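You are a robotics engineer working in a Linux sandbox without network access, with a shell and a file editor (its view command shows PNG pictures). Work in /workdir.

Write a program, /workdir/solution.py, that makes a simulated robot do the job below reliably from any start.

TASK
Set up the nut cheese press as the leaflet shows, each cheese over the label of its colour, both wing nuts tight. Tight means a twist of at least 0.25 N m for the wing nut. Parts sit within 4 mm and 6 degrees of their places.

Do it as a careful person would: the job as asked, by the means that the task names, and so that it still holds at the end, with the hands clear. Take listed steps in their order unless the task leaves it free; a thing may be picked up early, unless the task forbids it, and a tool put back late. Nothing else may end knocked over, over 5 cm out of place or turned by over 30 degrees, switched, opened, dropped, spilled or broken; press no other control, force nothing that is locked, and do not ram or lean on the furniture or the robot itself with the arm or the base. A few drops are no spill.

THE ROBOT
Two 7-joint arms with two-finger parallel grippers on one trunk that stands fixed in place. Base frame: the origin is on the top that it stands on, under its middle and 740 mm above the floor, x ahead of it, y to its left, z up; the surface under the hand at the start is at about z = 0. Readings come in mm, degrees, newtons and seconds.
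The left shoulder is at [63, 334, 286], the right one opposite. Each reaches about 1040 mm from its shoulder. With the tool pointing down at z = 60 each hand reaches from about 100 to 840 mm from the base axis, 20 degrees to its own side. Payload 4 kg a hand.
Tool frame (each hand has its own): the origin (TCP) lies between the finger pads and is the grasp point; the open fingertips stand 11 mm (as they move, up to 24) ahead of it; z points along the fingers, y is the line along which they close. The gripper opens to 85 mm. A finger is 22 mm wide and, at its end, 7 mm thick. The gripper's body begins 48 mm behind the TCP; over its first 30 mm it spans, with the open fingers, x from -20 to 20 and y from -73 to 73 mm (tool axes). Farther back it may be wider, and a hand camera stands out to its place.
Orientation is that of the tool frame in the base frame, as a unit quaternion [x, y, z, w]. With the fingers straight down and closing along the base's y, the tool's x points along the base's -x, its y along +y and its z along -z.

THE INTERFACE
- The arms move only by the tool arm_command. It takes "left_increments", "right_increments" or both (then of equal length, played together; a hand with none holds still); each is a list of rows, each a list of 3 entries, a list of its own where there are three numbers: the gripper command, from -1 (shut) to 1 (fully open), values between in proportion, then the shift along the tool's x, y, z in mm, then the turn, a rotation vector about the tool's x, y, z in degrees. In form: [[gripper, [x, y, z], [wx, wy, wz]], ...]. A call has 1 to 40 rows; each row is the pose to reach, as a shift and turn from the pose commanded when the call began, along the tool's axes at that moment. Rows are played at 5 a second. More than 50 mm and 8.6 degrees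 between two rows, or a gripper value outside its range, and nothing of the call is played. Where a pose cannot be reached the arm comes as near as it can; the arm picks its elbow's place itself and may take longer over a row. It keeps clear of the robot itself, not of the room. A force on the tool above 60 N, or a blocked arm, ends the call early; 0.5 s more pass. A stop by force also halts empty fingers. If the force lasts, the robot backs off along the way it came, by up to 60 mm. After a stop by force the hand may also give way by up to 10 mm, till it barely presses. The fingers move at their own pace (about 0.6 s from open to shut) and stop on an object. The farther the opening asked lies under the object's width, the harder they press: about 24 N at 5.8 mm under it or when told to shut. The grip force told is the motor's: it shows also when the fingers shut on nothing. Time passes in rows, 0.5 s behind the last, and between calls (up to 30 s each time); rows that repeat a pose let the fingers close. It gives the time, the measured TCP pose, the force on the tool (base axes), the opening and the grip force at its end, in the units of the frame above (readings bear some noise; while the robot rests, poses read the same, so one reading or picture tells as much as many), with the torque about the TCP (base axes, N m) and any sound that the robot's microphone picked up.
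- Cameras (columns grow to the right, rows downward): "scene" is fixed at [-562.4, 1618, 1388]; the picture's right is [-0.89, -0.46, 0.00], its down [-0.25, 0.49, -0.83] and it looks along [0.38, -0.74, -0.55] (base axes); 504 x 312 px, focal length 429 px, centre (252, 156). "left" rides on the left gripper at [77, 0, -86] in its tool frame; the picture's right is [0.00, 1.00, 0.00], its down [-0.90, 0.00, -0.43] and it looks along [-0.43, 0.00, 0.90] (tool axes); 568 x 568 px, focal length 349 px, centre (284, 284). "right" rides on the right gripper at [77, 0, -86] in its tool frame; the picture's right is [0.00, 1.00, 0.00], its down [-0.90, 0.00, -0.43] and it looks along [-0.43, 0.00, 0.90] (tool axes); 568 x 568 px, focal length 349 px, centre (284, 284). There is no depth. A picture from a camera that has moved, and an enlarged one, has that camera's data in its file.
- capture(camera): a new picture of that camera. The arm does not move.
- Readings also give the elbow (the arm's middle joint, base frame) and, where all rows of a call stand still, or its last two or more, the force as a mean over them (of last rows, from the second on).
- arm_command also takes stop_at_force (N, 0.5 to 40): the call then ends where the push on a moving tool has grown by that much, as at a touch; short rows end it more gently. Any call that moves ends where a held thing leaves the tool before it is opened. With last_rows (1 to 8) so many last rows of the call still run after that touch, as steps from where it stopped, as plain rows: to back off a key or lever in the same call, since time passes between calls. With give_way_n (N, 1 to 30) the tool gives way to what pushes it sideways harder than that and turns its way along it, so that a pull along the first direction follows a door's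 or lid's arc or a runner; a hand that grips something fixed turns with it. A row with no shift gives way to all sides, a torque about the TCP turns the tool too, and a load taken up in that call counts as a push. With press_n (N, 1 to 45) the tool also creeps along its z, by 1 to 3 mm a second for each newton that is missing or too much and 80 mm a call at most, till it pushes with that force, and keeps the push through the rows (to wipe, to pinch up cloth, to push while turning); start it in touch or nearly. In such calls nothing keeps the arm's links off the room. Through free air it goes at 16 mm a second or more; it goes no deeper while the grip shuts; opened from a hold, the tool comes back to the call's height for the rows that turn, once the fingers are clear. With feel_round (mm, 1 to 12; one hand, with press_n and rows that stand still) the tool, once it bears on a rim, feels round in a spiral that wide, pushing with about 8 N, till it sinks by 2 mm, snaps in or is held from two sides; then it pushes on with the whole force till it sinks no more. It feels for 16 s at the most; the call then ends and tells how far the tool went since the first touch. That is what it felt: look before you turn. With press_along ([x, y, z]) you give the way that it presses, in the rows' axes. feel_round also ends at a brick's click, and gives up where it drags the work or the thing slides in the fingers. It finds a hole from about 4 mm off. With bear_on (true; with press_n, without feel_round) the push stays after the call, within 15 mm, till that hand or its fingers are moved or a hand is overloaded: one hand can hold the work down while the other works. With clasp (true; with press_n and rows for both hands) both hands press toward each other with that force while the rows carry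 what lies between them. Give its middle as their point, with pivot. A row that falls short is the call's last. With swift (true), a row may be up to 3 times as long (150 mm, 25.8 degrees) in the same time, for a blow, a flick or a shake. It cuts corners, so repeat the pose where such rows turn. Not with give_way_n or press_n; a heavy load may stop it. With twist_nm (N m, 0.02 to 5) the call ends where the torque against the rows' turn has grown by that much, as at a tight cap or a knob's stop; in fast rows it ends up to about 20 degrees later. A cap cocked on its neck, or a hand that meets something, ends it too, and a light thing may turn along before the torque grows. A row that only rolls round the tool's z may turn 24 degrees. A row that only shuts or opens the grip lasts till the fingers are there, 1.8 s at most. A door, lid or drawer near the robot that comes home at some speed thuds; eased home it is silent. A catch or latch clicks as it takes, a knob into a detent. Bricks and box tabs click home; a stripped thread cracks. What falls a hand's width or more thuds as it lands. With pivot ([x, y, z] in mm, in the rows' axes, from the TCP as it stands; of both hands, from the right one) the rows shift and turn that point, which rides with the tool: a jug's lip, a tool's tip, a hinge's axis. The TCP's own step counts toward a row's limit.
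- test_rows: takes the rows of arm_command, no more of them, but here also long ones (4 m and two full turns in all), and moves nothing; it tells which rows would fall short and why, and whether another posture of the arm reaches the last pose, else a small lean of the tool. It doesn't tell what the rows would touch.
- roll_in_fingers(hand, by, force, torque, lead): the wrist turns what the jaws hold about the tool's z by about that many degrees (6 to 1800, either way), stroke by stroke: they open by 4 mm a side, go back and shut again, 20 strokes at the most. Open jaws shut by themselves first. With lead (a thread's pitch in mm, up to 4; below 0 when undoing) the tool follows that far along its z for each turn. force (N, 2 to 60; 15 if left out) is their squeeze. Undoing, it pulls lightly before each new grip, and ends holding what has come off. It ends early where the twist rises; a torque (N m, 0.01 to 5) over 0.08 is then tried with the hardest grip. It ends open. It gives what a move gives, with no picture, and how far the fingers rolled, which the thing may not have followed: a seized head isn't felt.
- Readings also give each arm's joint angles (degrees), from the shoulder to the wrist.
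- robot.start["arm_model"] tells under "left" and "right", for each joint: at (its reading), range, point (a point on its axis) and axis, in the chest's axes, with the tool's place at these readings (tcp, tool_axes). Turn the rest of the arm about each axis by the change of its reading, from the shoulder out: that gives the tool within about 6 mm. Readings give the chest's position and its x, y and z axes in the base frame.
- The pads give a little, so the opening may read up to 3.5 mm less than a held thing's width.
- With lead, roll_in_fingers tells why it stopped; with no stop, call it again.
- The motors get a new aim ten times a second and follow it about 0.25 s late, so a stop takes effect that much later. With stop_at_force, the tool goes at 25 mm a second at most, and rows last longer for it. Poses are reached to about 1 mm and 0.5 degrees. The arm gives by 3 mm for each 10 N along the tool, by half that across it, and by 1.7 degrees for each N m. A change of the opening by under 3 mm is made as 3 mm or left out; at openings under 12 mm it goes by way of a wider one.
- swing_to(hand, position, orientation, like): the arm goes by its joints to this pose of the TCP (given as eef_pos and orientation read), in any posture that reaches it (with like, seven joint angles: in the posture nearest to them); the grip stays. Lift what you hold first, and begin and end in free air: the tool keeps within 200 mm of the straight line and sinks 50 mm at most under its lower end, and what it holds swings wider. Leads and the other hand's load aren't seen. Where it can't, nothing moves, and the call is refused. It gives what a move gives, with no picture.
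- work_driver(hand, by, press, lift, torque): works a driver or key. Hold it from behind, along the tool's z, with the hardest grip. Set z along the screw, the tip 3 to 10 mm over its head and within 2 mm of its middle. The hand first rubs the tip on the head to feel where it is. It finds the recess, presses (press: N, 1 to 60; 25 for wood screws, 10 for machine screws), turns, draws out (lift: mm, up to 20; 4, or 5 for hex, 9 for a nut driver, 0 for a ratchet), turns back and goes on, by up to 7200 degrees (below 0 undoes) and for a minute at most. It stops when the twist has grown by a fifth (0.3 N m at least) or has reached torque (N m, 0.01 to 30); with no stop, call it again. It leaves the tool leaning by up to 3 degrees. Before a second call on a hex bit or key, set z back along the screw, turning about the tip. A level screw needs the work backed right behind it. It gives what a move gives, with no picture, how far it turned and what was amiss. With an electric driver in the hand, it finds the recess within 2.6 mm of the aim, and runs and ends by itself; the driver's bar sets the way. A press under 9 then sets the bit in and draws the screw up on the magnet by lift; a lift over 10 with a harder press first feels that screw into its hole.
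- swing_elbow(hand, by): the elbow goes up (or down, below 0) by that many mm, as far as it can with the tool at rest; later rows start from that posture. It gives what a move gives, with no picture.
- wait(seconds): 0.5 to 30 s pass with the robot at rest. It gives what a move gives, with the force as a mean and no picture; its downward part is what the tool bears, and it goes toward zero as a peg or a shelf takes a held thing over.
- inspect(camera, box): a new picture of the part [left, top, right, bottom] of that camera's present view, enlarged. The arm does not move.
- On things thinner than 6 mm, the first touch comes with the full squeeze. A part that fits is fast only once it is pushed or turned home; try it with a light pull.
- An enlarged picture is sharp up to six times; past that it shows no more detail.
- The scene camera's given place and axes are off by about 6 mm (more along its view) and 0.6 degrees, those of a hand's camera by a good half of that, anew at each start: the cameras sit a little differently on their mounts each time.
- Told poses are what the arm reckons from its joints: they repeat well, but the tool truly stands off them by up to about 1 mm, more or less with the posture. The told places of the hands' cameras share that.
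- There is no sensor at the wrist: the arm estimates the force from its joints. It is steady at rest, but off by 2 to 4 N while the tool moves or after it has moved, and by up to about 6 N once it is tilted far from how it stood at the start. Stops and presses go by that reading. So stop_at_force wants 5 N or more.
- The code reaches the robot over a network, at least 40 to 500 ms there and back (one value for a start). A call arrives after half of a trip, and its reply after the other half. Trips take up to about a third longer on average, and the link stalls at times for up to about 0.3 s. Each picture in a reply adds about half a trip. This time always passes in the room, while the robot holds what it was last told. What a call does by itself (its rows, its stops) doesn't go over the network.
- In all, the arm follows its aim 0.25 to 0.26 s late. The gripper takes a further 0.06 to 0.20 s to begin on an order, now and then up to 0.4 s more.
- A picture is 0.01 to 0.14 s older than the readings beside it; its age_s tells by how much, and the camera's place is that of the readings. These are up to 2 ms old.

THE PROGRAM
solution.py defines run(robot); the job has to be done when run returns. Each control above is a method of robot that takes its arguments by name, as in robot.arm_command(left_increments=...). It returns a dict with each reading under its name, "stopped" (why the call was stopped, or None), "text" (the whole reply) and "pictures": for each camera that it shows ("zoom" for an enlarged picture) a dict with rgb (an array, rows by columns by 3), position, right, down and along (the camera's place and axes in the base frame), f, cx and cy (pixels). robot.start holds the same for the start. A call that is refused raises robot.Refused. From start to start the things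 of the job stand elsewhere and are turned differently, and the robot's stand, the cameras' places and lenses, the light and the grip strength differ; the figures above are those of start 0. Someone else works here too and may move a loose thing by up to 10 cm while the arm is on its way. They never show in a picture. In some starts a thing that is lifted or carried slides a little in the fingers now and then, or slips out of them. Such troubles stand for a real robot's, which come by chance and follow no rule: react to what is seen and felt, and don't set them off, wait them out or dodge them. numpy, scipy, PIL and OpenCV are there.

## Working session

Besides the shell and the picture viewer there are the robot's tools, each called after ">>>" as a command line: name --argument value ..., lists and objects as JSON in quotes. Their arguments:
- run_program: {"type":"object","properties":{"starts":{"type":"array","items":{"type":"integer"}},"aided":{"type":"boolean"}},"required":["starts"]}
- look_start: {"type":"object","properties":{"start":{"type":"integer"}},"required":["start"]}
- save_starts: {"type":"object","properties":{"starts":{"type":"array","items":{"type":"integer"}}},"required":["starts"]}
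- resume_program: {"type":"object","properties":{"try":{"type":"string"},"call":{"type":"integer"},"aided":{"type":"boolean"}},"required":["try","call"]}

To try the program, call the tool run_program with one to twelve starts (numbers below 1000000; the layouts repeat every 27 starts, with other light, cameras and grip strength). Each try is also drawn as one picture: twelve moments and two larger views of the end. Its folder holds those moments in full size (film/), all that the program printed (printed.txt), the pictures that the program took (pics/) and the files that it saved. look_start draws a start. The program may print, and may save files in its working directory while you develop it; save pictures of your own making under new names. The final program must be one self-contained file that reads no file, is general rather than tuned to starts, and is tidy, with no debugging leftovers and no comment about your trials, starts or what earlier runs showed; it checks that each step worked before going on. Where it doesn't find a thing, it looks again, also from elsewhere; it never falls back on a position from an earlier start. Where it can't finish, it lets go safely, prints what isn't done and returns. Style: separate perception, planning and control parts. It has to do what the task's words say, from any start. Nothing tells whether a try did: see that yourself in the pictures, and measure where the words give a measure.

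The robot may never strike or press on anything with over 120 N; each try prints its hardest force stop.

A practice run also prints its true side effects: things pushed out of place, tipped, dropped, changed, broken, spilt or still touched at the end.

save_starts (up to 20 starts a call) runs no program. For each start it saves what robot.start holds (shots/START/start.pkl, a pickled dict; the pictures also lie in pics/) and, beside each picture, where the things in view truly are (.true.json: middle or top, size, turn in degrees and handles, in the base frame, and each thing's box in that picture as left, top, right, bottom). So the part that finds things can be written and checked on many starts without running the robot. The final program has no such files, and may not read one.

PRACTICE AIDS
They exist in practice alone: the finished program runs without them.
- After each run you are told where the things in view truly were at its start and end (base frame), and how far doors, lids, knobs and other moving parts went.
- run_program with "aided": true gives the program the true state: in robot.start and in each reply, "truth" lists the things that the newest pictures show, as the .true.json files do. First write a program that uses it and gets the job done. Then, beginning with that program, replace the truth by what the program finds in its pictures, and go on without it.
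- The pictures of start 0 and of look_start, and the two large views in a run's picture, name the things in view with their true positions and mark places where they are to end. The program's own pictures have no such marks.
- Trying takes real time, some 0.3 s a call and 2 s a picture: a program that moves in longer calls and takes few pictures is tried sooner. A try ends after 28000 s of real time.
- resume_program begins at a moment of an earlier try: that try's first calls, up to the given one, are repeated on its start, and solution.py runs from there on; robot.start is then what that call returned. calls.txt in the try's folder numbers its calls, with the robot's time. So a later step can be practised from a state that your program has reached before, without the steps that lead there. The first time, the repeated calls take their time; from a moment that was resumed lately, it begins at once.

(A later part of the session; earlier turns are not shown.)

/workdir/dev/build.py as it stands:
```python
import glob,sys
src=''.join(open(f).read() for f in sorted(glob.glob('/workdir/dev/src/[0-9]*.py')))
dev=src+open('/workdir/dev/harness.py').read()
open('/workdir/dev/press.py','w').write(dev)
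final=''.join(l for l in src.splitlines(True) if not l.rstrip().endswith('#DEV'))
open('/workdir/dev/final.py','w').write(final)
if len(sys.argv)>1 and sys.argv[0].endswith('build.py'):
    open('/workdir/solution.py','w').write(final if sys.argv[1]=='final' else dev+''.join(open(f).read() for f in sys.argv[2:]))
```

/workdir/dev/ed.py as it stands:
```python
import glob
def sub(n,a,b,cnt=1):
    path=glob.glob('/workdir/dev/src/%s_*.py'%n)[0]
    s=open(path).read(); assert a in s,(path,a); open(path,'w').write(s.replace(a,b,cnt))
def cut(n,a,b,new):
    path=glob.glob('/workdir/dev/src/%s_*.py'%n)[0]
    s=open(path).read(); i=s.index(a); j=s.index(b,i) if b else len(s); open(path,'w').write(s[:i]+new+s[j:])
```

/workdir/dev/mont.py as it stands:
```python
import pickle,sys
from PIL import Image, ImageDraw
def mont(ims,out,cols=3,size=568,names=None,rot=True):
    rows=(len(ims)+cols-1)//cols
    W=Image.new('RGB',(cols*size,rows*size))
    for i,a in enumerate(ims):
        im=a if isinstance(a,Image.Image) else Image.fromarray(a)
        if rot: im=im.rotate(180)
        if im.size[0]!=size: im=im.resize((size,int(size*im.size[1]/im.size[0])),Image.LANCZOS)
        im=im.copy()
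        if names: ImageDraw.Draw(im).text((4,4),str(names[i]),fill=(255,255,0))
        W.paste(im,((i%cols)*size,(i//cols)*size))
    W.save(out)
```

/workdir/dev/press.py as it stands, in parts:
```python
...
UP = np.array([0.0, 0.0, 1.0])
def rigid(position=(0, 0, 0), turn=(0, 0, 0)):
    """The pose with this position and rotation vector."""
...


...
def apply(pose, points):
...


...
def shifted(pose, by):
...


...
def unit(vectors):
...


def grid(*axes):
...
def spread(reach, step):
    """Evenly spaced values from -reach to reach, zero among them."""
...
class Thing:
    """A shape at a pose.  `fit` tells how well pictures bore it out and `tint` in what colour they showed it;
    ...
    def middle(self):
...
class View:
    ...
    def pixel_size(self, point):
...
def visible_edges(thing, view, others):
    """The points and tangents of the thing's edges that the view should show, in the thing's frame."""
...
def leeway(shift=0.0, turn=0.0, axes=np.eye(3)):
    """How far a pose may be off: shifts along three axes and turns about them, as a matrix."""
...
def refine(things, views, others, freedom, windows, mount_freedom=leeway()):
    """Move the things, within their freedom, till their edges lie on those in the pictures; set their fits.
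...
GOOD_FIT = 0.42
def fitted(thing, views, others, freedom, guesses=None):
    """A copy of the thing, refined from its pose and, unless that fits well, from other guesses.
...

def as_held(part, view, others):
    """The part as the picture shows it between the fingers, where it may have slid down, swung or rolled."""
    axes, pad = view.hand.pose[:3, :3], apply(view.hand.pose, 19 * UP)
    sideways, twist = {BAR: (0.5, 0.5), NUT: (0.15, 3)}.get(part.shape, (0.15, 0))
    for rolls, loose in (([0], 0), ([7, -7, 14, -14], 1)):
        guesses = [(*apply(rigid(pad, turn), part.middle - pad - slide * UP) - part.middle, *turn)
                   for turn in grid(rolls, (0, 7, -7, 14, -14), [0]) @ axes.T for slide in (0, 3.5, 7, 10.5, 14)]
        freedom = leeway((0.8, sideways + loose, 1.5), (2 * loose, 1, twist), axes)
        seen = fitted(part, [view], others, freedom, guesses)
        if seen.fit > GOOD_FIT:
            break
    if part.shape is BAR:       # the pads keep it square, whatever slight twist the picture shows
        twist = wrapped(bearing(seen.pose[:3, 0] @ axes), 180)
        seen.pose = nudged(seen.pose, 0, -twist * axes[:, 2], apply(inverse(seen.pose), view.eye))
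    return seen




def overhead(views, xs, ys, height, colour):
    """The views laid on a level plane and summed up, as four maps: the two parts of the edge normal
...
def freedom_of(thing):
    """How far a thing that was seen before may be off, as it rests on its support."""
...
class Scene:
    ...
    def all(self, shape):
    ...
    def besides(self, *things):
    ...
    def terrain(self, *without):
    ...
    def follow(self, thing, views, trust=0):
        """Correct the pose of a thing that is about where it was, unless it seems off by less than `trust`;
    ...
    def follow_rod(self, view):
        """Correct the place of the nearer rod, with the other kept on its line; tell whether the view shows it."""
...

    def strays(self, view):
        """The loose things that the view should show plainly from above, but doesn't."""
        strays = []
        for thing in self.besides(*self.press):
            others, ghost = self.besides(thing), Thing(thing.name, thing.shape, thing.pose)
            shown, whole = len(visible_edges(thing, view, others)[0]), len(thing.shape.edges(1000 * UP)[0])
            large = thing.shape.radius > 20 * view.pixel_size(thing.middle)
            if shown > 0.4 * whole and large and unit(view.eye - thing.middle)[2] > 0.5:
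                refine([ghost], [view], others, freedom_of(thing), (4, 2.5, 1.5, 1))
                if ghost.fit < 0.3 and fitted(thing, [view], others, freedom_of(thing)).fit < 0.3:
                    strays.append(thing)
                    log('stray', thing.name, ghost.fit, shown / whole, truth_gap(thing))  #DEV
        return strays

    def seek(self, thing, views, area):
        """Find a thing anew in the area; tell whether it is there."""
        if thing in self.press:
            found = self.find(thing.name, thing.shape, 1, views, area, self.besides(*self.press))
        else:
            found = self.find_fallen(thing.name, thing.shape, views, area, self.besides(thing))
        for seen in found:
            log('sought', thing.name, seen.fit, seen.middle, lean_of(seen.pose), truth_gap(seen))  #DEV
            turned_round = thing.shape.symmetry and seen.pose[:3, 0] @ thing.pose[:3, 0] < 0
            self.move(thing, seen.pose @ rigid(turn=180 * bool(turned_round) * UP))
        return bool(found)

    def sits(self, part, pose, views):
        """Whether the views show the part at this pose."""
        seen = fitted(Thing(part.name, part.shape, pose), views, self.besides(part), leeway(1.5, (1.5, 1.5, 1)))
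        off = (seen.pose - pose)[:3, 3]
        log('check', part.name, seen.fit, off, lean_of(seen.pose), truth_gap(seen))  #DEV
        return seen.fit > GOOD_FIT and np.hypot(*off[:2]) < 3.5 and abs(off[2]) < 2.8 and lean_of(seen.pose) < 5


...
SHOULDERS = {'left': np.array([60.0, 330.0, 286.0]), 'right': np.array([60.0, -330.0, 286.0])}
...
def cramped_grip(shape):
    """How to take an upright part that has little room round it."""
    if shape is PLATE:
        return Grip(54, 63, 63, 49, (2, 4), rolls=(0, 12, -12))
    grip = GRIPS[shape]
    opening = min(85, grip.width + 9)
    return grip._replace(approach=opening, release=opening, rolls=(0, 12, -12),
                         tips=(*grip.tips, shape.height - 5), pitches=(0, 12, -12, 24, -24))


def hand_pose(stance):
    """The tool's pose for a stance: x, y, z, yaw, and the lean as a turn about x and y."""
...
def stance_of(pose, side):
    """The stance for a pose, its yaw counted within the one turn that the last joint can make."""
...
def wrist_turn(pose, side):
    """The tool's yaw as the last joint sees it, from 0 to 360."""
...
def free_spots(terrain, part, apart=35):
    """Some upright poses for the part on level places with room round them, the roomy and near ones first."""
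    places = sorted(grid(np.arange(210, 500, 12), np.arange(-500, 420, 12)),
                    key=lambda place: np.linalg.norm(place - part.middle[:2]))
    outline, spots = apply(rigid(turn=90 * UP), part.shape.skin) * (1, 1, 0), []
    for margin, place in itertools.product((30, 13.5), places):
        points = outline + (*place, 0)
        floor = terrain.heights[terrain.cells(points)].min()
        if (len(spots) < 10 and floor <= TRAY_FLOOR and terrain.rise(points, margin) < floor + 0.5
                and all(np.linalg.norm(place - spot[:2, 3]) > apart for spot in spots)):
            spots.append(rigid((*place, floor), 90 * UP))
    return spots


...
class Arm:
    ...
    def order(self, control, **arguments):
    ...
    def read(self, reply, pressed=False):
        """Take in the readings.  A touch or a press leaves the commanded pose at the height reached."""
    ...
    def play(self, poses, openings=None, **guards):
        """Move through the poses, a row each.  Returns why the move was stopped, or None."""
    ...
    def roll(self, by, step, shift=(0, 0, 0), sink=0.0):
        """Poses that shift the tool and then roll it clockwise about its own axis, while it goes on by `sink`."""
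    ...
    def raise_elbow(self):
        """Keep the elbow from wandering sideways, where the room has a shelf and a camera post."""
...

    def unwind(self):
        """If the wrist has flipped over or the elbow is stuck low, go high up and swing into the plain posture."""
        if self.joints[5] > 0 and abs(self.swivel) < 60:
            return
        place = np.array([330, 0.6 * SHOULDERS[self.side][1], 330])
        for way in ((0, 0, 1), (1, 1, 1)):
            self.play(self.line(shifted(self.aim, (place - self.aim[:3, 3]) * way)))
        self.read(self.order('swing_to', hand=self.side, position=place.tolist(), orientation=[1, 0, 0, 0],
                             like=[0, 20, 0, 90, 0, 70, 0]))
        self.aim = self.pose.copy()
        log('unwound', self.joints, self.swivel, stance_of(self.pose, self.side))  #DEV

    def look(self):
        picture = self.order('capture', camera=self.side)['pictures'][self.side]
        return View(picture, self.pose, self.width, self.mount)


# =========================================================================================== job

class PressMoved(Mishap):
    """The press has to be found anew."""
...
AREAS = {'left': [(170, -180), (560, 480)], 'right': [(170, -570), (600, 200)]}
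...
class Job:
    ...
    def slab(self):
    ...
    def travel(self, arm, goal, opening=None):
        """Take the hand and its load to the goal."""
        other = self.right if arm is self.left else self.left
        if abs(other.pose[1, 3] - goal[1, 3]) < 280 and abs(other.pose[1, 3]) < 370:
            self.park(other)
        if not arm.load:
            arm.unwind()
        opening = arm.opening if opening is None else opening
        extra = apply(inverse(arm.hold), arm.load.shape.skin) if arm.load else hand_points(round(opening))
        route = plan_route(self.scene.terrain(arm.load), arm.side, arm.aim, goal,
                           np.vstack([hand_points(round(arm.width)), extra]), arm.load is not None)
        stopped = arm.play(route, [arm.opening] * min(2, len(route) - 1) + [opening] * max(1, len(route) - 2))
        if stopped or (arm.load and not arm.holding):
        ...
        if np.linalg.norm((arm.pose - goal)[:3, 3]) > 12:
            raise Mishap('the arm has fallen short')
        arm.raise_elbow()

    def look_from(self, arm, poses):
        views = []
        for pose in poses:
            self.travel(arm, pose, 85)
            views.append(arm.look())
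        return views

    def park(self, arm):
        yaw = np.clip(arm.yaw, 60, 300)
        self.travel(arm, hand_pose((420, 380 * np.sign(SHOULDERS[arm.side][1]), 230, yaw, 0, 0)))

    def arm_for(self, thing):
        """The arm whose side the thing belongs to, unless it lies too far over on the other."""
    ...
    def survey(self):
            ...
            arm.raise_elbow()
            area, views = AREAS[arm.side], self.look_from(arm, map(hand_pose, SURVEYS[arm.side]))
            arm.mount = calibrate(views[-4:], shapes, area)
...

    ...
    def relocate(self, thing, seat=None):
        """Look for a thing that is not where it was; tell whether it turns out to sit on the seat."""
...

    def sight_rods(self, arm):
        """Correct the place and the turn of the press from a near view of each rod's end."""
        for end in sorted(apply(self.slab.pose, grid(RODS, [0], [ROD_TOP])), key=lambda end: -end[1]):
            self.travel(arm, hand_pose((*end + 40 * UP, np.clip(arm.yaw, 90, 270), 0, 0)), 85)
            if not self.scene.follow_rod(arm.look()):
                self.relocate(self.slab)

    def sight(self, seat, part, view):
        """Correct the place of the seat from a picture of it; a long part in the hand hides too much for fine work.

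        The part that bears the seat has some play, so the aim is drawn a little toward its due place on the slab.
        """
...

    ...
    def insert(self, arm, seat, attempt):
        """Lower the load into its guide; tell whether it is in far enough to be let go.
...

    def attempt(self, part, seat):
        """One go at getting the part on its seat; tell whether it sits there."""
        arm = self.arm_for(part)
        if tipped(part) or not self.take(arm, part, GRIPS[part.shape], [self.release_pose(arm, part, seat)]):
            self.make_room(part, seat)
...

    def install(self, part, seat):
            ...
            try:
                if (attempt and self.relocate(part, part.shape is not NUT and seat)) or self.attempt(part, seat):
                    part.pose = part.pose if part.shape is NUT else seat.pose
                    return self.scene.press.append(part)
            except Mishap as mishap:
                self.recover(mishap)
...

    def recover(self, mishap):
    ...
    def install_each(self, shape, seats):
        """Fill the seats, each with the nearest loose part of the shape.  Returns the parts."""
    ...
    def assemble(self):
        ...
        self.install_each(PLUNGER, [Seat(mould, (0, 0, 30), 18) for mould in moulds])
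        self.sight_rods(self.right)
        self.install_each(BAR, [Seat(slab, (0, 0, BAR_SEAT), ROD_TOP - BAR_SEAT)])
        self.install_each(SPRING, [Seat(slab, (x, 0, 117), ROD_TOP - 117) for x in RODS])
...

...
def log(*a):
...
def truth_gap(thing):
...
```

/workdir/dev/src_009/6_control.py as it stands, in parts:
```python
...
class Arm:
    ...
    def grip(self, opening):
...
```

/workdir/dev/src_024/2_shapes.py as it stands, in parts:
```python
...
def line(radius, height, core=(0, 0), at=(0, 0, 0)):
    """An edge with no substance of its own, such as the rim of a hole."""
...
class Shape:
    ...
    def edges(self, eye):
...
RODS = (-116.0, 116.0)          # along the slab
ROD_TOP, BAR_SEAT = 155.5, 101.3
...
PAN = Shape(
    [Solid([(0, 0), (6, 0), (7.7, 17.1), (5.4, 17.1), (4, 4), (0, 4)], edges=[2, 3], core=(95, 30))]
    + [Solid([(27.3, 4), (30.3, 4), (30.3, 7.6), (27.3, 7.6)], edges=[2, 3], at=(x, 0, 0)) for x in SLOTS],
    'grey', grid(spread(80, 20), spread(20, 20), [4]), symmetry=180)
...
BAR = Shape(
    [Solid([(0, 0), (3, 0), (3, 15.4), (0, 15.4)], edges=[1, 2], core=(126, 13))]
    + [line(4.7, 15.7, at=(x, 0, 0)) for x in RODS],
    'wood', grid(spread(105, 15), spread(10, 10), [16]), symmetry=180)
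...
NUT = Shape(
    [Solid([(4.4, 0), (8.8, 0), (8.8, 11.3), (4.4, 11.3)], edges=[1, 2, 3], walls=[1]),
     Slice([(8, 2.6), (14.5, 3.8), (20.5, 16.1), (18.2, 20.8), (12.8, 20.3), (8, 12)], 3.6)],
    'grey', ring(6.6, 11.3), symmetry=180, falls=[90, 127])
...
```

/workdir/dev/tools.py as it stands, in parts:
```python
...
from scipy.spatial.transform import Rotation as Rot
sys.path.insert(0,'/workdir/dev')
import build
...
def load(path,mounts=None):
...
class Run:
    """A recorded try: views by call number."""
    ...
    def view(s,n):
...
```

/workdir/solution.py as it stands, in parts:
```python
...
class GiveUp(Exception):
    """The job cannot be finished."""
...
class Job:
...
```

```bash
cd /workdir; cat > /tmp/e1.py <<'E'
import sys; sys.path.insert(0,'/workdir/dev')
from ed import *
cut(6,'    def unwind(self):','    def look(self):','''    def unwind(self):
        """Get back into the plain posture if the last joint is wound the other way round, the elbow is stuck low
        or the wrist has flipped over."""
        self.raise_elbow()
        last = self.joints[6] * np.sign(SHOULDERS[self.side][1])
        if self.joints[5] > 0 and abs(self.swivel) < 60 and abs(last + wrist_turn(self.aim, self.side) - 180) < 180:
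            return
        place = np.array([330, 0.6 * SHOULDERS[self.side][1], 330])
        self.play(self.line(shifted(self.aim, (place - self.aim[:3, 3]) * UP)))
        if self.joints[5] > 0:
            self.play(self.roll(-last, 20))
            self.raise_elbow()
        if self.joints[5] < 0 or abs(self.swivel) > 60:
            self.play(self.line(shifted(self.aim, place - self.aim[:3, 3])))
            self.read(self.order('swing_to', hand=self.side, position=place.tolist(), orientation=[1, 0, 0, 0],
                                 like=[0, 20, 0, 90, 0, 70, 0]))
            self.aim = self.pose.copy()
        log('unwound', self.joints, self.swivel, stance_of(self.pose, self.side))  #DEV

''')
sub(7,'''            arm.raise_elbow()
            area, views = AREAS''','''            area, views = AREAS''')
sub(7,'''    def look_from(self, arm, poses):
        views = []
        for pose in poses:
            self.travel(arm, pose, 85)
            views.append(arm.look())
''','''    def look_from(self, arm, poses):
        """Views from the poses, or from as near to them as the hand gets."""
        views = []
        for pose in poses:
            try:
                self.travel(arm, pose, 85)
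            except Mishap as mishap:
                self.recover(mishap)
            views.append(arm.look())
''')
cut(7,'    def sight_rods(self, arm):','    def sight(self, seat','''    def sight_rods(self, arm):
        """Correct the place and the turn of the press from a near view of each rod's end."""
        def over(rod):
            return hand_pose((*apply(self.slab.pose, (rod, 0, ROD_TOP + 40)), np.clip(arm.yaw, 90, 270), 0, 0))

        for _ in range(2):
            if all(self.scene.follow_rod(*self.look_from(arm, [over(rod)])) for rod in RODS[::-1]):
                break
            self.relocate(self.slab)

''')
sub(7,'''                if (attempt and self.relocate(part, part.shape is not NUT and seat)) or self.attempt(part, seat):
                    part.pose = part.pose if part.shape is NUT else seat.pose
                    return self.scene.press.append(part)
''','''                if self.attempt(part, seat, again=attempt > 0):
                    part.pose = part.pose if part.shape is NUT else seat.pose
                    return self.scene.press.append(part)
''')
sub(7,'''    def attempt(self, part, seat):
        """One go at getting the part on its seat; tell whether it sits there."""
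        arm = self.arm_for(part)
''','''    def attempt(self, part, seat, again):
        """One go at getting the part on its seat; tell whether it sits there.

        After a go that failed the part has to be looked for, and a long one may have pushed the press.
        """
        if again and self.relocate(part, part.shape is not NUT and seat):
            return True
        arm = self.arm_for(part)
        if part.shape is BAR or (again and part.shape is PAN):
            self.sight_rods(arm)
''')
sub(7,'''        self.sight_rods(self.right)
        self.install_each(BAR''','''        self.install_each(BAR''')
sub(3,'''                   for turn in grid(rolls, (0, 7, -7, 14, -14), [0]) @ axes.T for slide in (0, 3.5, 7, 10.5, 14)]
''','''                   for turn in grid(rolls, (0, 7, -7, 14, -14), [0]) @ axes.T for slide in (0, 3.5, 7, 10.5, 14)]
        if part.shape is PAN:
            guesses += [(*(along * part.pose[:3, 0] - slide * UP), 0, 0, 0) for along, slide in grid(spread(45, 5), (0, 5))]
''')
sub(3,'where it may have slid down, swung or rolled.','where it may have slid, swung or rolled.')
sub(5,'''    return grip._replace(approach=opening, release=opening, rolls=(0, 12, -12),''','''    return grip._replace(approach=opening, release=opening, rolls=(0,) if shape is PAN else (0, 12, -12),''')
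cut(5,'''    places = sorted(grid(np.arange(210''','''        points = outline +''','''    detour = {50: 0, 30: 100, 13.5: 1000}       # by room round the part: how much farther it is worth going for more
    choices = sorted(itertools.product(detour, grid(np.arange(198, 500, 12), np.arange(-500, 420, 12))),
                     key=lambda choice: detour[choice[0]] + np.linalg.norm(choice[1] - part.middle[:2]))
    outline, spots = apply(rigid(turn=90 * UP), part.shape.skin) * (1, 1, 0), []
    for margin, place in choices:
''')
cut(4,'    def strays(self, view):','    def seek(self','''    def in_plain_view(self, thing, pose, view, share):
        """Whether the view would show the thing at this pose from above, with that share of its edges."""
        ghost = Thing(thing.name, thing.shape, pose)
        shown = len(visible_edges(ghost, view, self.besides(thing))[0]) / len(thing.shape.edges(1000 * UP)[0])
        return shown > share and unit(view.eye - ghost.middle)[2] > 0.5

    def strays(self, view):
        """The loose things that the view should show plainly, but doesn't."""
        strays = []
        for thing in self.besides(*self.press):
            others, ghost = self.besides(thing), Thing(thing.name, thing.shape, thing.pose)
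            large = thing.shape.radius > 20 * view.pixel_size(thing.middle)
            if large and self.in_plain_view(thing, thing.pose, view, 0.4):
                refine([ghost], [view], others, freedom_of(thing), (4, 2.5, 1.5, 1))
                if ghost.fit < 0.3 and fitted(thing, [view], others, freedom_of(thing)).fit < 0.3:
                    strays.append(thing)
                    log('stray', thing.name, ghost.fit, truth_gap(thing))  #DEV
        return strays

''')
sub(4,'''        seen = fitted(Thing(part.name, part.shape, pose), views, self.besides(part), leeway(1.5, (1.5, 1.5, 1)))
''','''        views = [view for view in views if self.in_plain_view(part, pose, view, 0.28)]
        if not views:
            return False
        seen = fitted(Thing(part.name, part.shape, pose), views, self.besides(part), leeway(1.5, (1.5, 1.5, 1)))
''')
sub(4,'return seen.fit > GOOD_FIT and np.hypot(*off[:2]) < 3.5','return seen.fit > 0.5 and np.hypot(*off[:2]) < 3.5')
E
python /tmp/e1.py; grep -n "^RODS\|^SLOTS\|ROD_TOP =" dev/src/2_shapes.py; grep -n "bearing(seat\|turned_round" dev/src/*.py | head; cat > /tmp/s2.py <<'E'
import sys,time; sys.path.insert(0,'/workdir/dev')
from tools import *
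press.log=lambda *a:None
r=Run('024_start57')
for n in (26,42,87):
    sc=r.scene(n); v=r.view(n); t0=time.time(); s=as_held(sc.load,v,sc.besides(sc.load)); print(n,s.fit,s.middle,[t['centre'] for t in v.truth if 'pan' in t['name']],time.time()-t0)
    sc.load.pose=s.pose; print(sc.follow(sc.press[0],[v],3))
    t0=time.time(); print(np.array([p[:3,3] for p in free_spots(sc.terrain(sc.load),sc.load)]),time.time()-t0)
for name in ['024_start%d'%k for k in (51,52,53,54,56,58,59,60,61,62)]:
    r=Run(name); n=int([l for l in r.log if 'held drip' in l][0].split()[0][1:]); sc=r.scene(n); v=r.view(n); t0=time.time(); s=as_held(sc.load,v,sc.besides(sc.load)); print(name,s.fit,s.middle-sc.load.middle,time.time()-t0)
E
python /tmp/s2.py
```

```text
152:SLOTS = (-65.5, 0.0, 65.5)      # along the pan: its three rings, and the slab's three labels
153:RODS = (-116.0, 116.0)          # along the slab
dev/src/4_search.py:338:            turned_round = thing.shape.symmetry and seen.pose[:3, 0] @ thing.pose[:3, 0] < 0
dev/src/4_search.py:339:            self.move(thing, seen.pose @ rigid(turn=180 * bool(turned_round) * UP))
dev/src/7_job.py:235:            return rigid(seat.pose[:3, 3], (bearing(seat.pose[:3, 3] - SHOULDERS[arm.side]) + 90) * UP)
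dev/src/7_job.py:245:        turn = wrapped(bearing(seat.pose[:3, 0]) - bearing(part.pose[:3, 0]), 180) * (part.shape in (PAN, BAR))
dev/src/7_job.py:249:        log('entry', (seat.pose - part.pose)[:3, 3], wrapped(bearing(seat.pose[:3, 0]) - bearing(part.pose[:3, 0]), 180))  #DEV
26 0.6125499097110462 [350.86 -49.97  50.96] [[350.0, -50.0, 52.0]] 7.656090259552002
False
[[198. -32.   0.]
 [222.   4.   0.]
 [234. -44.   0.]
 [198. -68.   0.]
 [450. 268.   4.]] 2.592996597290039
42 0.6851553227330139 [346.15 -19.99  49.22] [[346.0, -20.0, 50.0]] 8.402458906173706
True
[[198. -20.   0.]
 [222. -56.   0.]
 [234. -20.   0.]
 [234.  16.   0.]
 [198.  16.   0.]
 [450. 268.   4.]] 2.0142455101013184
87 0.6231568590748969 [346.34 -18.47  47.12] [[346.0, -18.0, 49.0]] 7.343897342681885
True
[[198. -20.   0.]
 [222. -56.   0.]
 [234. -20.   0.]
 [234.  16.   0.]
 [198.  16.   0.]
 [450. 268.   4.]] 1.957970142364502
024_start51 0.7047204053869597 [-0.08  0.72 -0.07] 0.28694820404052734
024_start52 0.5958816313241037 [ 0.29  0.42 -0.09] 7.398521661758423
024_start53 0.6208082007822792 [-0.13  0.57 -1.16] 7.2108049392700195
024_start54 0.6761581230747519 [-0.21 -0.59  0.2 ] 7.024106740951538
024_start56 0.6283698340599293 [ 0.14  0.08 -0.21] 7.923054456710815
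024_start58 0.6737028287502338 [ 0.32  0.53 -0.04] 7.646625280380249
024_start59 0.6494284468498761 [-0.45  0.17 -0.04] 7.71927547454834
024_start60 0.6209372585054929 [-0.16 -0.05 -1.04] 8.138901710510254
024_start61 0.6293886472558505 [-0.07 -0.14 -1.29] 7.676894187927246
024_start62 0.6569185102188098 [-0.27 -0.24 -0.15] 7.221510648727417
```

```bash
cd /workdir; cat > /tmp/e2.py <<'E'
import sys; sys.path.insert(0,'/workdir/dev')
from ed import *
cut(3,'def as_held(','    if part.shape is BAR:       # the pads','''def as_held(part, view, others):
    """The part as the picture shows it between the fingers.

    It may have slid down or swung; failing that it may have rolled or, if it is the pan, slid along its length.
    """
    def guess(along, roll, swing, slide):
        turn = axes @ (roll, swing, 0)
        middle = apply(rigid(pad, turn), part.middle - pad + along * part.pose[:3, 0] - slide * UP)
        return (*middle - part.middle, *turn)

    axes, pad = view.hand.pose[:3, :3], apply(view.hand.pose, 19 * UP)
    sideways, twist = {BAR: (0.5, 0.5), NUT: (0.15, 3)}.get(part.shape, (0.15, 0))
    swings, slides = (0, 7, -7, 14, -14), (0, 3.5, 7, 10.5, 14)
    rare = grid(spread(45, 5), [0], [0], slides[:3]) if part.shape is PAN else grid([0], swings[1:], swings, slides)
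    for loose, ways in enumerate((grid([0], [0], swings, slides), rare)):
        freedom = leeway((0.8, sideways + loose, 1.5), (2 * loose, 1, twist), axes)
        seen = fitted(part, [view], others, freedom, list(itertools.starmap(guess, ways)))
        if seen.fit > (0.52 if part.shape is PAN else GOOD_FIT):
            break
''')
E
python /tmp/e2.py; cat > /tmp/s2.py <<'E'
import sys,time; sys.path.insert(0,'/workdir/dev')
from tools import *
press.log=lambda *a:None
r=Run('024_start57')
for n in (26,):
    sc=r.scene(n); v=r.view(n); t0=time.time(); s=as_held(sc.load,v,sc.besides(sc.load)); print(n,s.fit,s.middle,[t['centre'] for t in v.truth if 'pan' in t['name']],time.time()-t0)
for name in ['024_start%d'%k for k in (52,61)]:
    r=Run(name); n=int([l for l in r.log if 'held drip' in l][0].split()[0][1:]); v=r.view(n)
    for d in (0,3,5,-7,12,-22):
        sc=r.scene(n); m=sc.load.middle; sc.load.pose=sc.load.pose@rigid((d,0,0)); t0=time.time(); s=as_held(sc.load,v,sc.besides(sc.load)); print(name,d,s.fit,s.middle-m,time.time()-t0)
E
python /tmp/s2.py; grep -h "held drip" runs/01[0-3]*/log.txt runs/024*/log.txt | awk '{print $5}' | sort | uniq -c | tr '\n' ';'
```

```text
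26 0.595864406820624 [351.12 -49.98  50.65] [[350.0, -50.0, 52.0]] 9.8904550075531
024_start52 0 0.5958816313241037 [ 0.29  0.42 -0.09] 2.890848159790039
024_start52 3 0.6755431767121083 [ 0.96  0.31 -0.75] 8.80418848991394
024_start52 5 0.6534397705536287 [ 0.88  0.5  -0.54] 9.152743577957153
024_start52 -7 0.6767101881409102 [ 0.96  0.32 -0.75] 8.744665622711182
024_start52 12 0.6728827336396987 [0.59 1.05 0.39] 8.996293306350708
024_start52 -22 0.6714959161210364 [ 0.96  0.28 -0.74] 8.325134038925171
024_start61 0 0.6293886472558505 [-0.07 -0.14 -1.29] 3.2232253551483154
024_start61 3 0.5636502482831066 [ 0.04  1.87 -0.39] 3.221353769302368
024_start61 5 0.5290595416324332 [-0.08  3.03  0.81] 3.00038480758667
024_start61 -7 0.6805338430633875 [-0.09 -0.15  0.11] 8.75281834602356
024_start61 12 0.6792691257044599 [-0.07 -0.23  0.07] 9.534313201904297
024_start61 -22 0.6791004832658949 [-0.08 -0.16  0.11] 8.391033172607422
      1 0.12;      3 0.15;      1 0.16;      1 0.17;      1 0.27;      1 0.51;      1 0.54;      4 0.55;      1 0.57;      2 0.58;      2 0.59;      2 0.60;      4 0.61;      8 0.62;      4 0.63;      6 0.64;      5 0.65;      7 0.66;      8 0.67;     10 0.68;     10 0.69;      6 0.70;      3 0.71;      1 0.73;
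```

```bash
cd /workdir; sed -i 's/if seen.fit > (0.52 if part.shape is PAN/if seen.fit > (0.57 if part.shape is PAN/' dev/src/3_perception.py; python dev/ev.py 024 | cut -c1-220; grep -v "peak\| find " runs/024_start59/log.txt | grep -B14 -A8 MISHAP | cut -c1-230
```

```text
/024_start51 slab #2-(345,-20,-90) #360wing (344,-20,-90)
     pan[1] 1.4 t0 | plate[3] 2.2 t0 | mould[3] 2.2 t0 | cheese[3] 3.2 t0 | lunger[3] 2.0 t0 | bar[1] 1.4 t0 | spring[2] 1.4 t0 ['paprika', 'plain', 'herb'] [49, 49, 49, 81, 81, 81]
     labels ['herb', 'plain', 'paprika']
/024_start52 slab #2-(345,-20,-90) #336wing (344,-20,-90)
     pan[1] 1.4 t0 | plate[3] 1.1 t0 | mould[3] 2.1 t0 | cheese[3] 2.5 t0 | lunger[3] 2.1 t0 | bar[1] 1.4 t0 | spring[2] 2.2 t0 | wing[2] 1.0 t0 ['paprika', 'plain', 'herb'] [49, 49, 49, 81, 81, 81]
     labels ['herb', 'plain', 'paprika']
/024_start53 slab #2-(371,-12,-84) #278wing (370,-12,-84)
     pan[1] 1.4 t0 | plate[3] 1.9 t0 | mould[3] 2.2 t0 | cheese[3] 3.4 t0 | lunger[3] 3.4 t0 | bar[1] 0.0 t0 | spring[2] 1.2 t0 ['paprika', 'plain', 'herb'] [49, 49, 49, 81, 81, 81]
     labels ['herb', 'plain', 'paprika']
/024_start54 slab #2-(382,-23,-97) #334wing (381,-23,-98)
     pan[1] 1.0 t0 | plate[3] 0.2 t0 | mould[3] 1.4 t0 | cheese[3] 1.4 t0 | lunger[3] 1.1 t0 | bar[1] 0.0 t0 | spring[1] 1.2 t0 ['paprika', 'plain', 'herb'] [49, 49, 49, 81, 81, 81]
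     labels ['herb', 'plain', 'paprika']
/024_start55 slab #3-(345,-20,-90)
      [] []
#211    r t=463.7 n=1 [352.9  90.3 213.8 223.2   7.6  -8.9] e [-0.57  0.48 -1.92] [-0.3 -0.2  0.4] w 15.60 11.70 F [ 0.5 -0.6  1.4] Tz 0.08 sw 5 q7 -10 
#212    r t=464.8 n=1 [352.9  89.5 202.3 223.1   7.6  -8.7] e [-0.3  -0.11 -1.9 ] [-0.3 -0.1  0.3] w 15.60 12.50 F [ 0.   0.  -0.3] Tz 0.07 sw 5 q7 -10 
#212 entry [ -0.16   0.55 -43.51] -75.33
#213    r t=467.6 n=10 [352.1  90.1 157.1 223.1   7.7  -8.8] e [-0.94 -0.06 -1.58] [-0.2 -0.2  0.3] w 15.60 12.30 F [ 2.4 -0.8  2.1] Tz 0.10 sw 4 q7 -9 stop_at_force
#213 seat spring [ 0.56 -0.09 -0.32] [ 2.4 -0.8  2.1]
#214    r t=469.7 n=4 [352.6  90.6 212.6 222.6   7.6  -8.9] e [-0.44  0.44 -1.08] [-0.2 -0.1 -0.2] w 26.40 0.10 F [ 0.8 -0.2  0.1] Tz -0.10 sw 5 q7 -10 
#215 check spring 0.64 [-0.48  0.19  0.1 ] 0.38 | err [  9.5 230.8  -0.7] tilt 0
#215 ===== wing nut
#215 grasp wing nut 1.62 [ 411.29 -352.88   31.12  267.4    -0.      0.  ]
#216    r t=475.1 n=15 [ 411.  -353.6   90.9  267.6   -0.5    0.3] e [-0.29 -0.72 -0.22] [-0.5  0.3  0.2] w 34.40 0.00 F [-0.2  0.7  0.4] Tz -0.04 sw 6 q7 104 
#217 follow wing nut 0.72 [ 411.66 -353.28    4.  ] [ 0.38 -0.4   0.  ]  86.89
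#218    r t=476.9 n=1 [ 412.1 -353.    57.6  267.    -0.5    0.2] e [ 0.15 -0.44  0.25] [-0.5  0.2  0.3] w 34.40 0.20 F [ 0.6 -1.   0.8] Tz 0.00 sw 6 q7 105 
#219    r t=478.9 n=6 [ 411.8 -353.4   31.   267.    -0.5    0.2] e [ 0.29 -0.57  0.13] [-0.5  0.2  0.3] w 34.40 0.10 F [ 0.5 -1.9  1.5] Tz 0.07 sw 5 q7 106 stop_at_force
#220    r t=480.4 n=1 [ 411.8 -353.4   31.1  267.    -0.5    0.2] e [ 0.29 -0.57  0.23] [-0.5  0.2  0.3] w 0.00 30.10 F [ 0.5 -1.8  1.6] Tz 0.07 sw 5 q7 106 
#220 MISHAP the fingers missed the wing nut
#221    r t=482.6 n=3 [ 411.6 -353.2   61.3  267.    -0.4    0.1] e [ 0.09 -0.37  0.43] [-0.4  0.1  0.3] w 52.00 0.00 F [ 0.5 -1.8 -0.4] Tz -0.01 sw 6 q7 104 
#222    r t=484.6 n=5 [ 411.9 -328.2  154.7  269.9   -0.4   -0.2] e [ 0.24  0.08 -0.09] [-0.4 -0.2 -0.1] w 84.80 0.10 F [ 1.4 -0.8 -0.1] Tz -0.05 sw 5 q7 98 
#224    r t=489.3 n=16 [ 433.6 -365.4  155.4  150.1   -0.1    0.1] e [0.29 0.38 0.61] [-0.1  0.1  0.1] w 85.20 0.00 F [ 1.8 -0.7  0.1] Tz 0.01 sw 20 q7 1 
#225 elbow 5.93
#226 fallen wing nut [ 410.41 -272.03   12.37] 0.69 [ 411.63 -273.12   14.98] 0.77 True flat 0.69 [ 411.57 -273.     14.37] True
#226 fallen wing nut [ 410.41 -290.78   12.37] 0.15 [ 409.72 -290.2    12.66] 11.95 True flat 0.17 [ 410.78 -290.13   14.37] False
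#226 fallen wing nut [ 507.91 -375.78   12.37] 0.20 [ 507.79 -376.9    12.82] 15.39 False flat 0.16 [ 507.28 -378.14   23.37] False
#226 fallen wing nut [ 477.91 -284.53   12.37] 0.21 [ 476.11 -284.78    5.91] 18.28 False flat 0.16 [ 479.35 -282.72   26.37] FalseTraceback (most recent call last):
  File "/workdir/dev/ev.py", line 26, in <module>
    lab=[l for l in log if ' labels ' in l][0]; L=np.array(re.findall(r'-?\d\.\d*',lab)[:6],float).reshape(3,2)
        ~~~~~~~~~~~~~~~~~~~~~~~~~~~~~~~~~~~^^^
IndexError: list index out of range
```

```bash
cd /workdir; sed -i "s/    lab=\[l for l in log if ' labels ' in l\]\[0\]/    if not any(' labels ' in l for l in log): continue\n    lab=[l for l in log if ' labels ' in l][0]/" dev/ev.py; python dev/ev.py 024 | cut -c1-220 | tail -22; cat dev/ev2.py | head -30; python dev/ev2.py 024 | cut -c1-200
```

```text
      [] []
/024_start56 slab #2-(383,-27,-84) #253wing (384,-27,-84) #314wing (383,-27,-84)
     pan[1] 1.0 t0 | plate[3] 1.4 t0 | mould[3] 1.4 t0 | cheese[3] 1.4 t0 | lunger[3] 1.4 t0 | bar[1] 0.0 t0 | spring[1] 0.4 t0 ['paprika', 'plain', 'herb'] [49, 49, 49, 81, 81, 81]
     labels ['herb', 'plain', 'paprika']
/024_start57 slab #2-(345,-20,-90) #26drip (328,-23,-98) #33drip (325,-23,-100) #42drip (326,-24,-99) #98drip (326,-23,-99) #162drip (326,-24,-99)
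      [] []
     labels ['herb', 'plain', 'paprika']
/024_start58 slab #2-(345,-20,-90) #255wing (344,-20,-90) #366wing (342,-20,-89)
     pan[1] 0.0 t0 | plate[3] 1.0 t0 | mould[3] 1.2 t0 | cheese[3] 1.5 t0 | lunger[3] 1.4 t0 | bar[1] 1.0 t0 | spring[1] 1.0 t0 ['paprika', 'plain', 'herb'] [49, 49, 49, 81, 81, 81]
     labels ['herb', 'plain', 'paprika']
/024_start59 slab #2-(352,-22,-92) #243wing (352,-22,-93) #258wing (351,-22,-92) #305wing (350,-22,-92)
     pan[1] 1.0 t0 | plate[3] 0.9 t0 | mould[3] 0.9 t0 | cheese[3] 1.6 t0 | lunger[3] 1.0 t0 | bar[1] 0.0 t0 | spring[1] 0.9 t0 ['paprika', 'plain', 'herb'] [49, 49, 49, 81, 81, 81]
     labels ['herb', 'plain', 'paprika']
/024_start60 slab #2-(361,-18,-94) #290wing (360,-17,-94) #334wing (360,-18,-94)
     pan[1] 0.0 t0 | plate[3] 1.7 t0 | mould[2] 2.6 t0 | cheese[3] 2.9 t0 | lunger[3] 3.0 t0 | bar[1] 1.4 t0 | spring[1] 0.3 t0 ['paprika', 'plain', 'herb'] [49, 49, 49, 81, 81, 81]
     labels ['herb', 'plain', 'paprika']
/024_start61 slab #2-(345,-20,-90) #367wing (344,-20,-90)
     pan[1] 1.4 t0 | plate[3] 1.1 t0 | mould[3] 1.1 t0 | cheese[3] 1.8 t0 | lunger[3] 1.1 t0 | bar[1] 1.4 t0 | spring[2] 1.4 t0 ['paprika', 'plain', 'herb'] [49, 49, 49, 81, 81, 81]
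     labels ['herb', 'plain', 'paprika']
/024_start62 slab #2-(345,-20,-90) #336wing (344,-20,-90)
     pan[1] 1.0 t0 | plate[3] 1.0 t0 | mould[3] 0.5 t0 | cheese[3] 2.1 t0 | lunger[3] 1.0 t0 | bar[1] 0.0 t0 | spring[2] 1.4 t0 ['paprika', 'plain', 'herb'] [49, 49, 49, 81, 81, 81]
     labels ['herb', 'plain', 'paprika']
import sys,glob,pickle,re,numpy as np
np.set_printoptions(precision=2,suppress=True,linewidth=250)
import collections
first=collections.defaultdict(list); end=collections.defaultdict(list); rel=collections.defaultdict(list)
for d in sorted(sum([glob.glob('/workdir/runs/%s*'%a) for a in sys.argv[1:]],[])):
    st,calls=pickle.load(open(d+'/calls.pkl','rb')); log=open(d+'/log.txt').read().split('\n')
    checks={int(l.split()[0][1:]) for l in log if ' check ' in l}
    F={};E={}
    for n,c in enumerate(calls):
        if c[0]!='capture' or not c[2].get('truth'): continue
        T=c[2]['truth']; s=[t for t in T if t['name']=='press slab']
        if not s: continue
        s=s[0]; a=np.radians(s['yaw']); u=np.array([np.cos(a),np.sin(a)]); v=np.array([-u[1],u[0]])
        for t in T:
            q=np.array(t['centre'][:2])-s['centre'][:2]; x,y=q@u,q@v
            kind=[k for k in ('pan','plate','mould','nut cheese','plunger') if k in t['name']]
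            if not kind or abs(y)>8 or abs(x)>80: continue
            kind=kind[0]
            if abs(t['centre'][2]-{'pan':28,'plate':30,'mould':55,'nut cheese':49,'plunger':81}[kind])>1.5: continue
            slots=[0] if kind=='pan' else [-65.5,0,65.5]
            k=int(np.argmin([abs(x-z) for z in slots])); off=q-slots[k]*u
            if kind=='pan': k=1
            F.setdefault((kind,k),off); E[kind,k]=off
    for key in F: first[key].append(F[key]); end[key].append(E[key])
    for (kind,k) in F:
        par={'mould':'plate','nut cheese':'mould','plunger':'mould'}.get(kind)
        if par and (par,k) in F: rel[kind,k].append(F[kind,k]-F[par,k])
for kind in ('pan','plate','mould','nut cheese','plunger'):
    for k in range(3):
        key=(kind,k)
pan 1 10 first [ 0.3 -0.7] [0.46 0.46] end [ 0.4 -0.8] [0.49 0.4 ] max 1.4
plate 0 10 first [ 0.49 -0.26] [0.62 0.48] end [ 0.49 -0.04] [0.72 0.55] max 1.9
plate 1 10 first [ 0.  -0.3] [0.89 0.46] end [ 0.5 -0.3] [0.67 0.46] max 2.2
plate 2 10 first [ 0.31 -0.74] [0.42 0.31] end [ 0.71 -0.56] [0.7  0.56] max 2.1
mould 0 9 first [ 0.71 -0.14] [0.59 0.61] end [0.6  0.32] [0.74 0.72] max 2.0 rel [0.22 0.22] [1. 1.]
mould 1 10 first [ 0.6 -0.3] [0.8  0.64] end [0.8 0.3] [0.75 0.78] max 2.2 rel [0.6 0. ] [1. 2.]
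mould 2 10 first [ 0.31 -0.44] [0.61 0.64] end [0.91 0.04] [1.06 0.55] max 2.6 rel [0.  0.3] [1. 1.]
nut cheese 0 10 first [0.79 0.14] [0.78 0.85] end [0.59 0.56] [1.38 0.92] max 3.4 rel [0.   0.44] [1. 2.]
nut cheese 1 10 first [ 0.7 -0.2] [0.9 0.6] end [ 0.8 -0.2] [0.87 0.75] max 3.2 rel [0.1 0.1] [1. 1.]
nut cheese 2 10 first [1.11 0.56] [0.81 0.84] end [1.31 0.64] [0.91 1.03] max 3.0 rel [0.8 1. ] [2. 2.]
plunger 0 10 first [0.59 0.54] [0.59 1.  ] end [0.49 0.76] [1.03 0.98] max 3.4 rel [-0.11  0.44] [2. 2.]
plunger 1 10 first [0.1 0. ] [0.54 0.77] end [0.4 0.4] [1.11 0.66] max 2.0 rel [-0.5  0.3] [1. 1.]
plunger 2 10 first [ 0.21 -0.14] [0.77 0.57] end [1.01 0.04] [1.05 0.49] max 2.6 rel [-0.1  0.3] [1. 1.]
```

```bash
cd /workdir; cat > dev/mkdrill.py <<'E'
"""usage: mkdrill.py START:KINDS ...   (KINDS: A pan/plates/moulds, B cheeses/plungers, C bar/springs/nuts)"""
import sys,pickle,glob
table={}
for a in sys.argv[1:]:
    n,k=a.split(':'); f=glob.glob(f'/workdir/shots/{n}/start.pkl')
    s=pickle.load(open(f[0],'rb')) if f else pickle.load(open(sorted(glob.glob(f'/workdir/runs/0*_start{n}/calls.pkl'))[0],'rb'))[0]
    table[tuple(round(x) for x in (*s['left_eef_pos'],*s['right_eef_pos']))]=k
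import time
open('/workdir/dev/drill3.py','w').write('''
_TABLE = %r
_SEED = %d
_KINDS = {'A': ('drip pan', 'drain plate', 'mould'), 'B': ('cheese', 'plunger'), 'C': ('bar', 'spring', 'wing nut'), 'P': ('drip pan',), 'R': ('bar',), 'S': ('spring', 'wing nut')}
_D = {'names': (), 'done': [], 'carry': False}
_init2 = Job.__init__
def _init3(self, robot):
    _init2(self, robot)
    here = np.array([*robot.start['left_eef_pos'], *robot.start['right_eef_pos']])
    key = min(_TABLE, key=lambda k: np.abs(here - k).max())
    if np.abs(here - key).max() < 1.6:
        _D['names'] = sum((_KINDS[k] for k in _TABLE[key]), ()); _D['rng'] = np.random.default_rng([_SEED, *np.abs(key)])
    log('drill', _D['names'])
Job.__init__ = _init3
_travel, _carry, _each, _tighten = Job.travel, Job.carry, Job.install_each, Job.tighten
def _carry2(self, arm, seat):
    _D['carry'] = True
    try: return _carry(self, arm, seat)
    finally: _D['carry'] = False
def _travel2(self, arm, goal, opening=None):
    part = arm.load
    if (part and _D['carry'] and part.name in _D['names'] and part not in _D['done'] and np.linalg.norm((goal - arm.pose)[:3, 3]) > 100
            and _D['rng'].random() < (1 if part.shape in (PAN, BAR) else 0.8)):
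        _D['done'].append(part)
        def play(poses, openings=None, **guards):
            del arm.play
            k = int(_D['rng'].integers(2, len(poses)))
            poses = (list(poses) + [poses[-1]] * 3)[:k + 2]
            arm.play(poses, [arm.opening] * (k - 1) + [min(85, arm.width + 7)] * 3)
            log('DRILL', part.name, k, part.middle)
            return 'DRILL drop of the ' + part.name
        arm.play = play
    return _travel(self, arm, goal, opening)
def _each2(self, shape, seats):
    parts = _each(self, shape, seats)
    if _D['names'] and parts[0].name == _D['names'][-1]: raise GiveUp('DRILL OVER')
    return parts
Job.travel, Job.carry, Job.install_each = _travel2, _carry2, _each2
''' % (table,int(time.time())%100000))
E
python dev/mkdrill.py 2:A 5:A 8:A 11:B 14:B 22:B 25:C 26:C 38:C; cp -r dev/src dev/src_025; python dev/build.py dev; timeout 500 python /tmp/t11.py 3 2>&1 | tail -5 | cut -c1-200; python dev/build.py dev dev/drill3.py; python -c "import ast;ast.parse(open('/workdir/solution.py').read())"; tail -5 solution.py
```

```text
#0    r t=707.1 n=25 [ 344.8 -137.1  166.3  124.1   -0.     0. ] e [-0. -0.  0.] [-0.  0. -0.] w 17.60 10 F [0 0 0] Tz 0 sw -0 q7 60 twist_nm
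#0    r t=708.0 n=2 [ 344.8 -137.1  166.3  124.1   -0.     0. ] e [-0. -0.  0.] [-0.  0. -0.] w 52.00 10 F [0 0 0] Tz 0 sw -0 q7 60 
#0    r t=708.7 n=1 [ 344.8 -137.1  166.3  124.1   -0.     0. ] e [-0. -0.  0.] [-0.  0. -0.] w 17.60 10 F [0 0 0] Tz 0 sw -0 q7 60 
#0    r t=711.4 n=11 [ 344.8 -137.1  166.3  109.1   -0.     0. ] e [-0. -0.  0.] [-0.  0. -0.] w 17.60 10 F [0 0 0] Tz 0 sw -0 q7 60 twist_nm
#0    r t=712.7 n=4 [ 344.8 -137.1  221.3  109.1    0.     0. ] e [-0. -0.  0.] [ 0. -0. -0.] w 52.00 10 F [0 0 0] Tz 0 sw -0 q7 60 
def _each2(self, shape, seats):
    parts = _each(self, shape, seats)
    if _D['names'] and parts[0].name == _D['names'][-1]: raise GiveUp('DRILL OVER')
    return parts
Job.travel, Job.carry, Job.install_each = _travel2, _carry2, _each2
```

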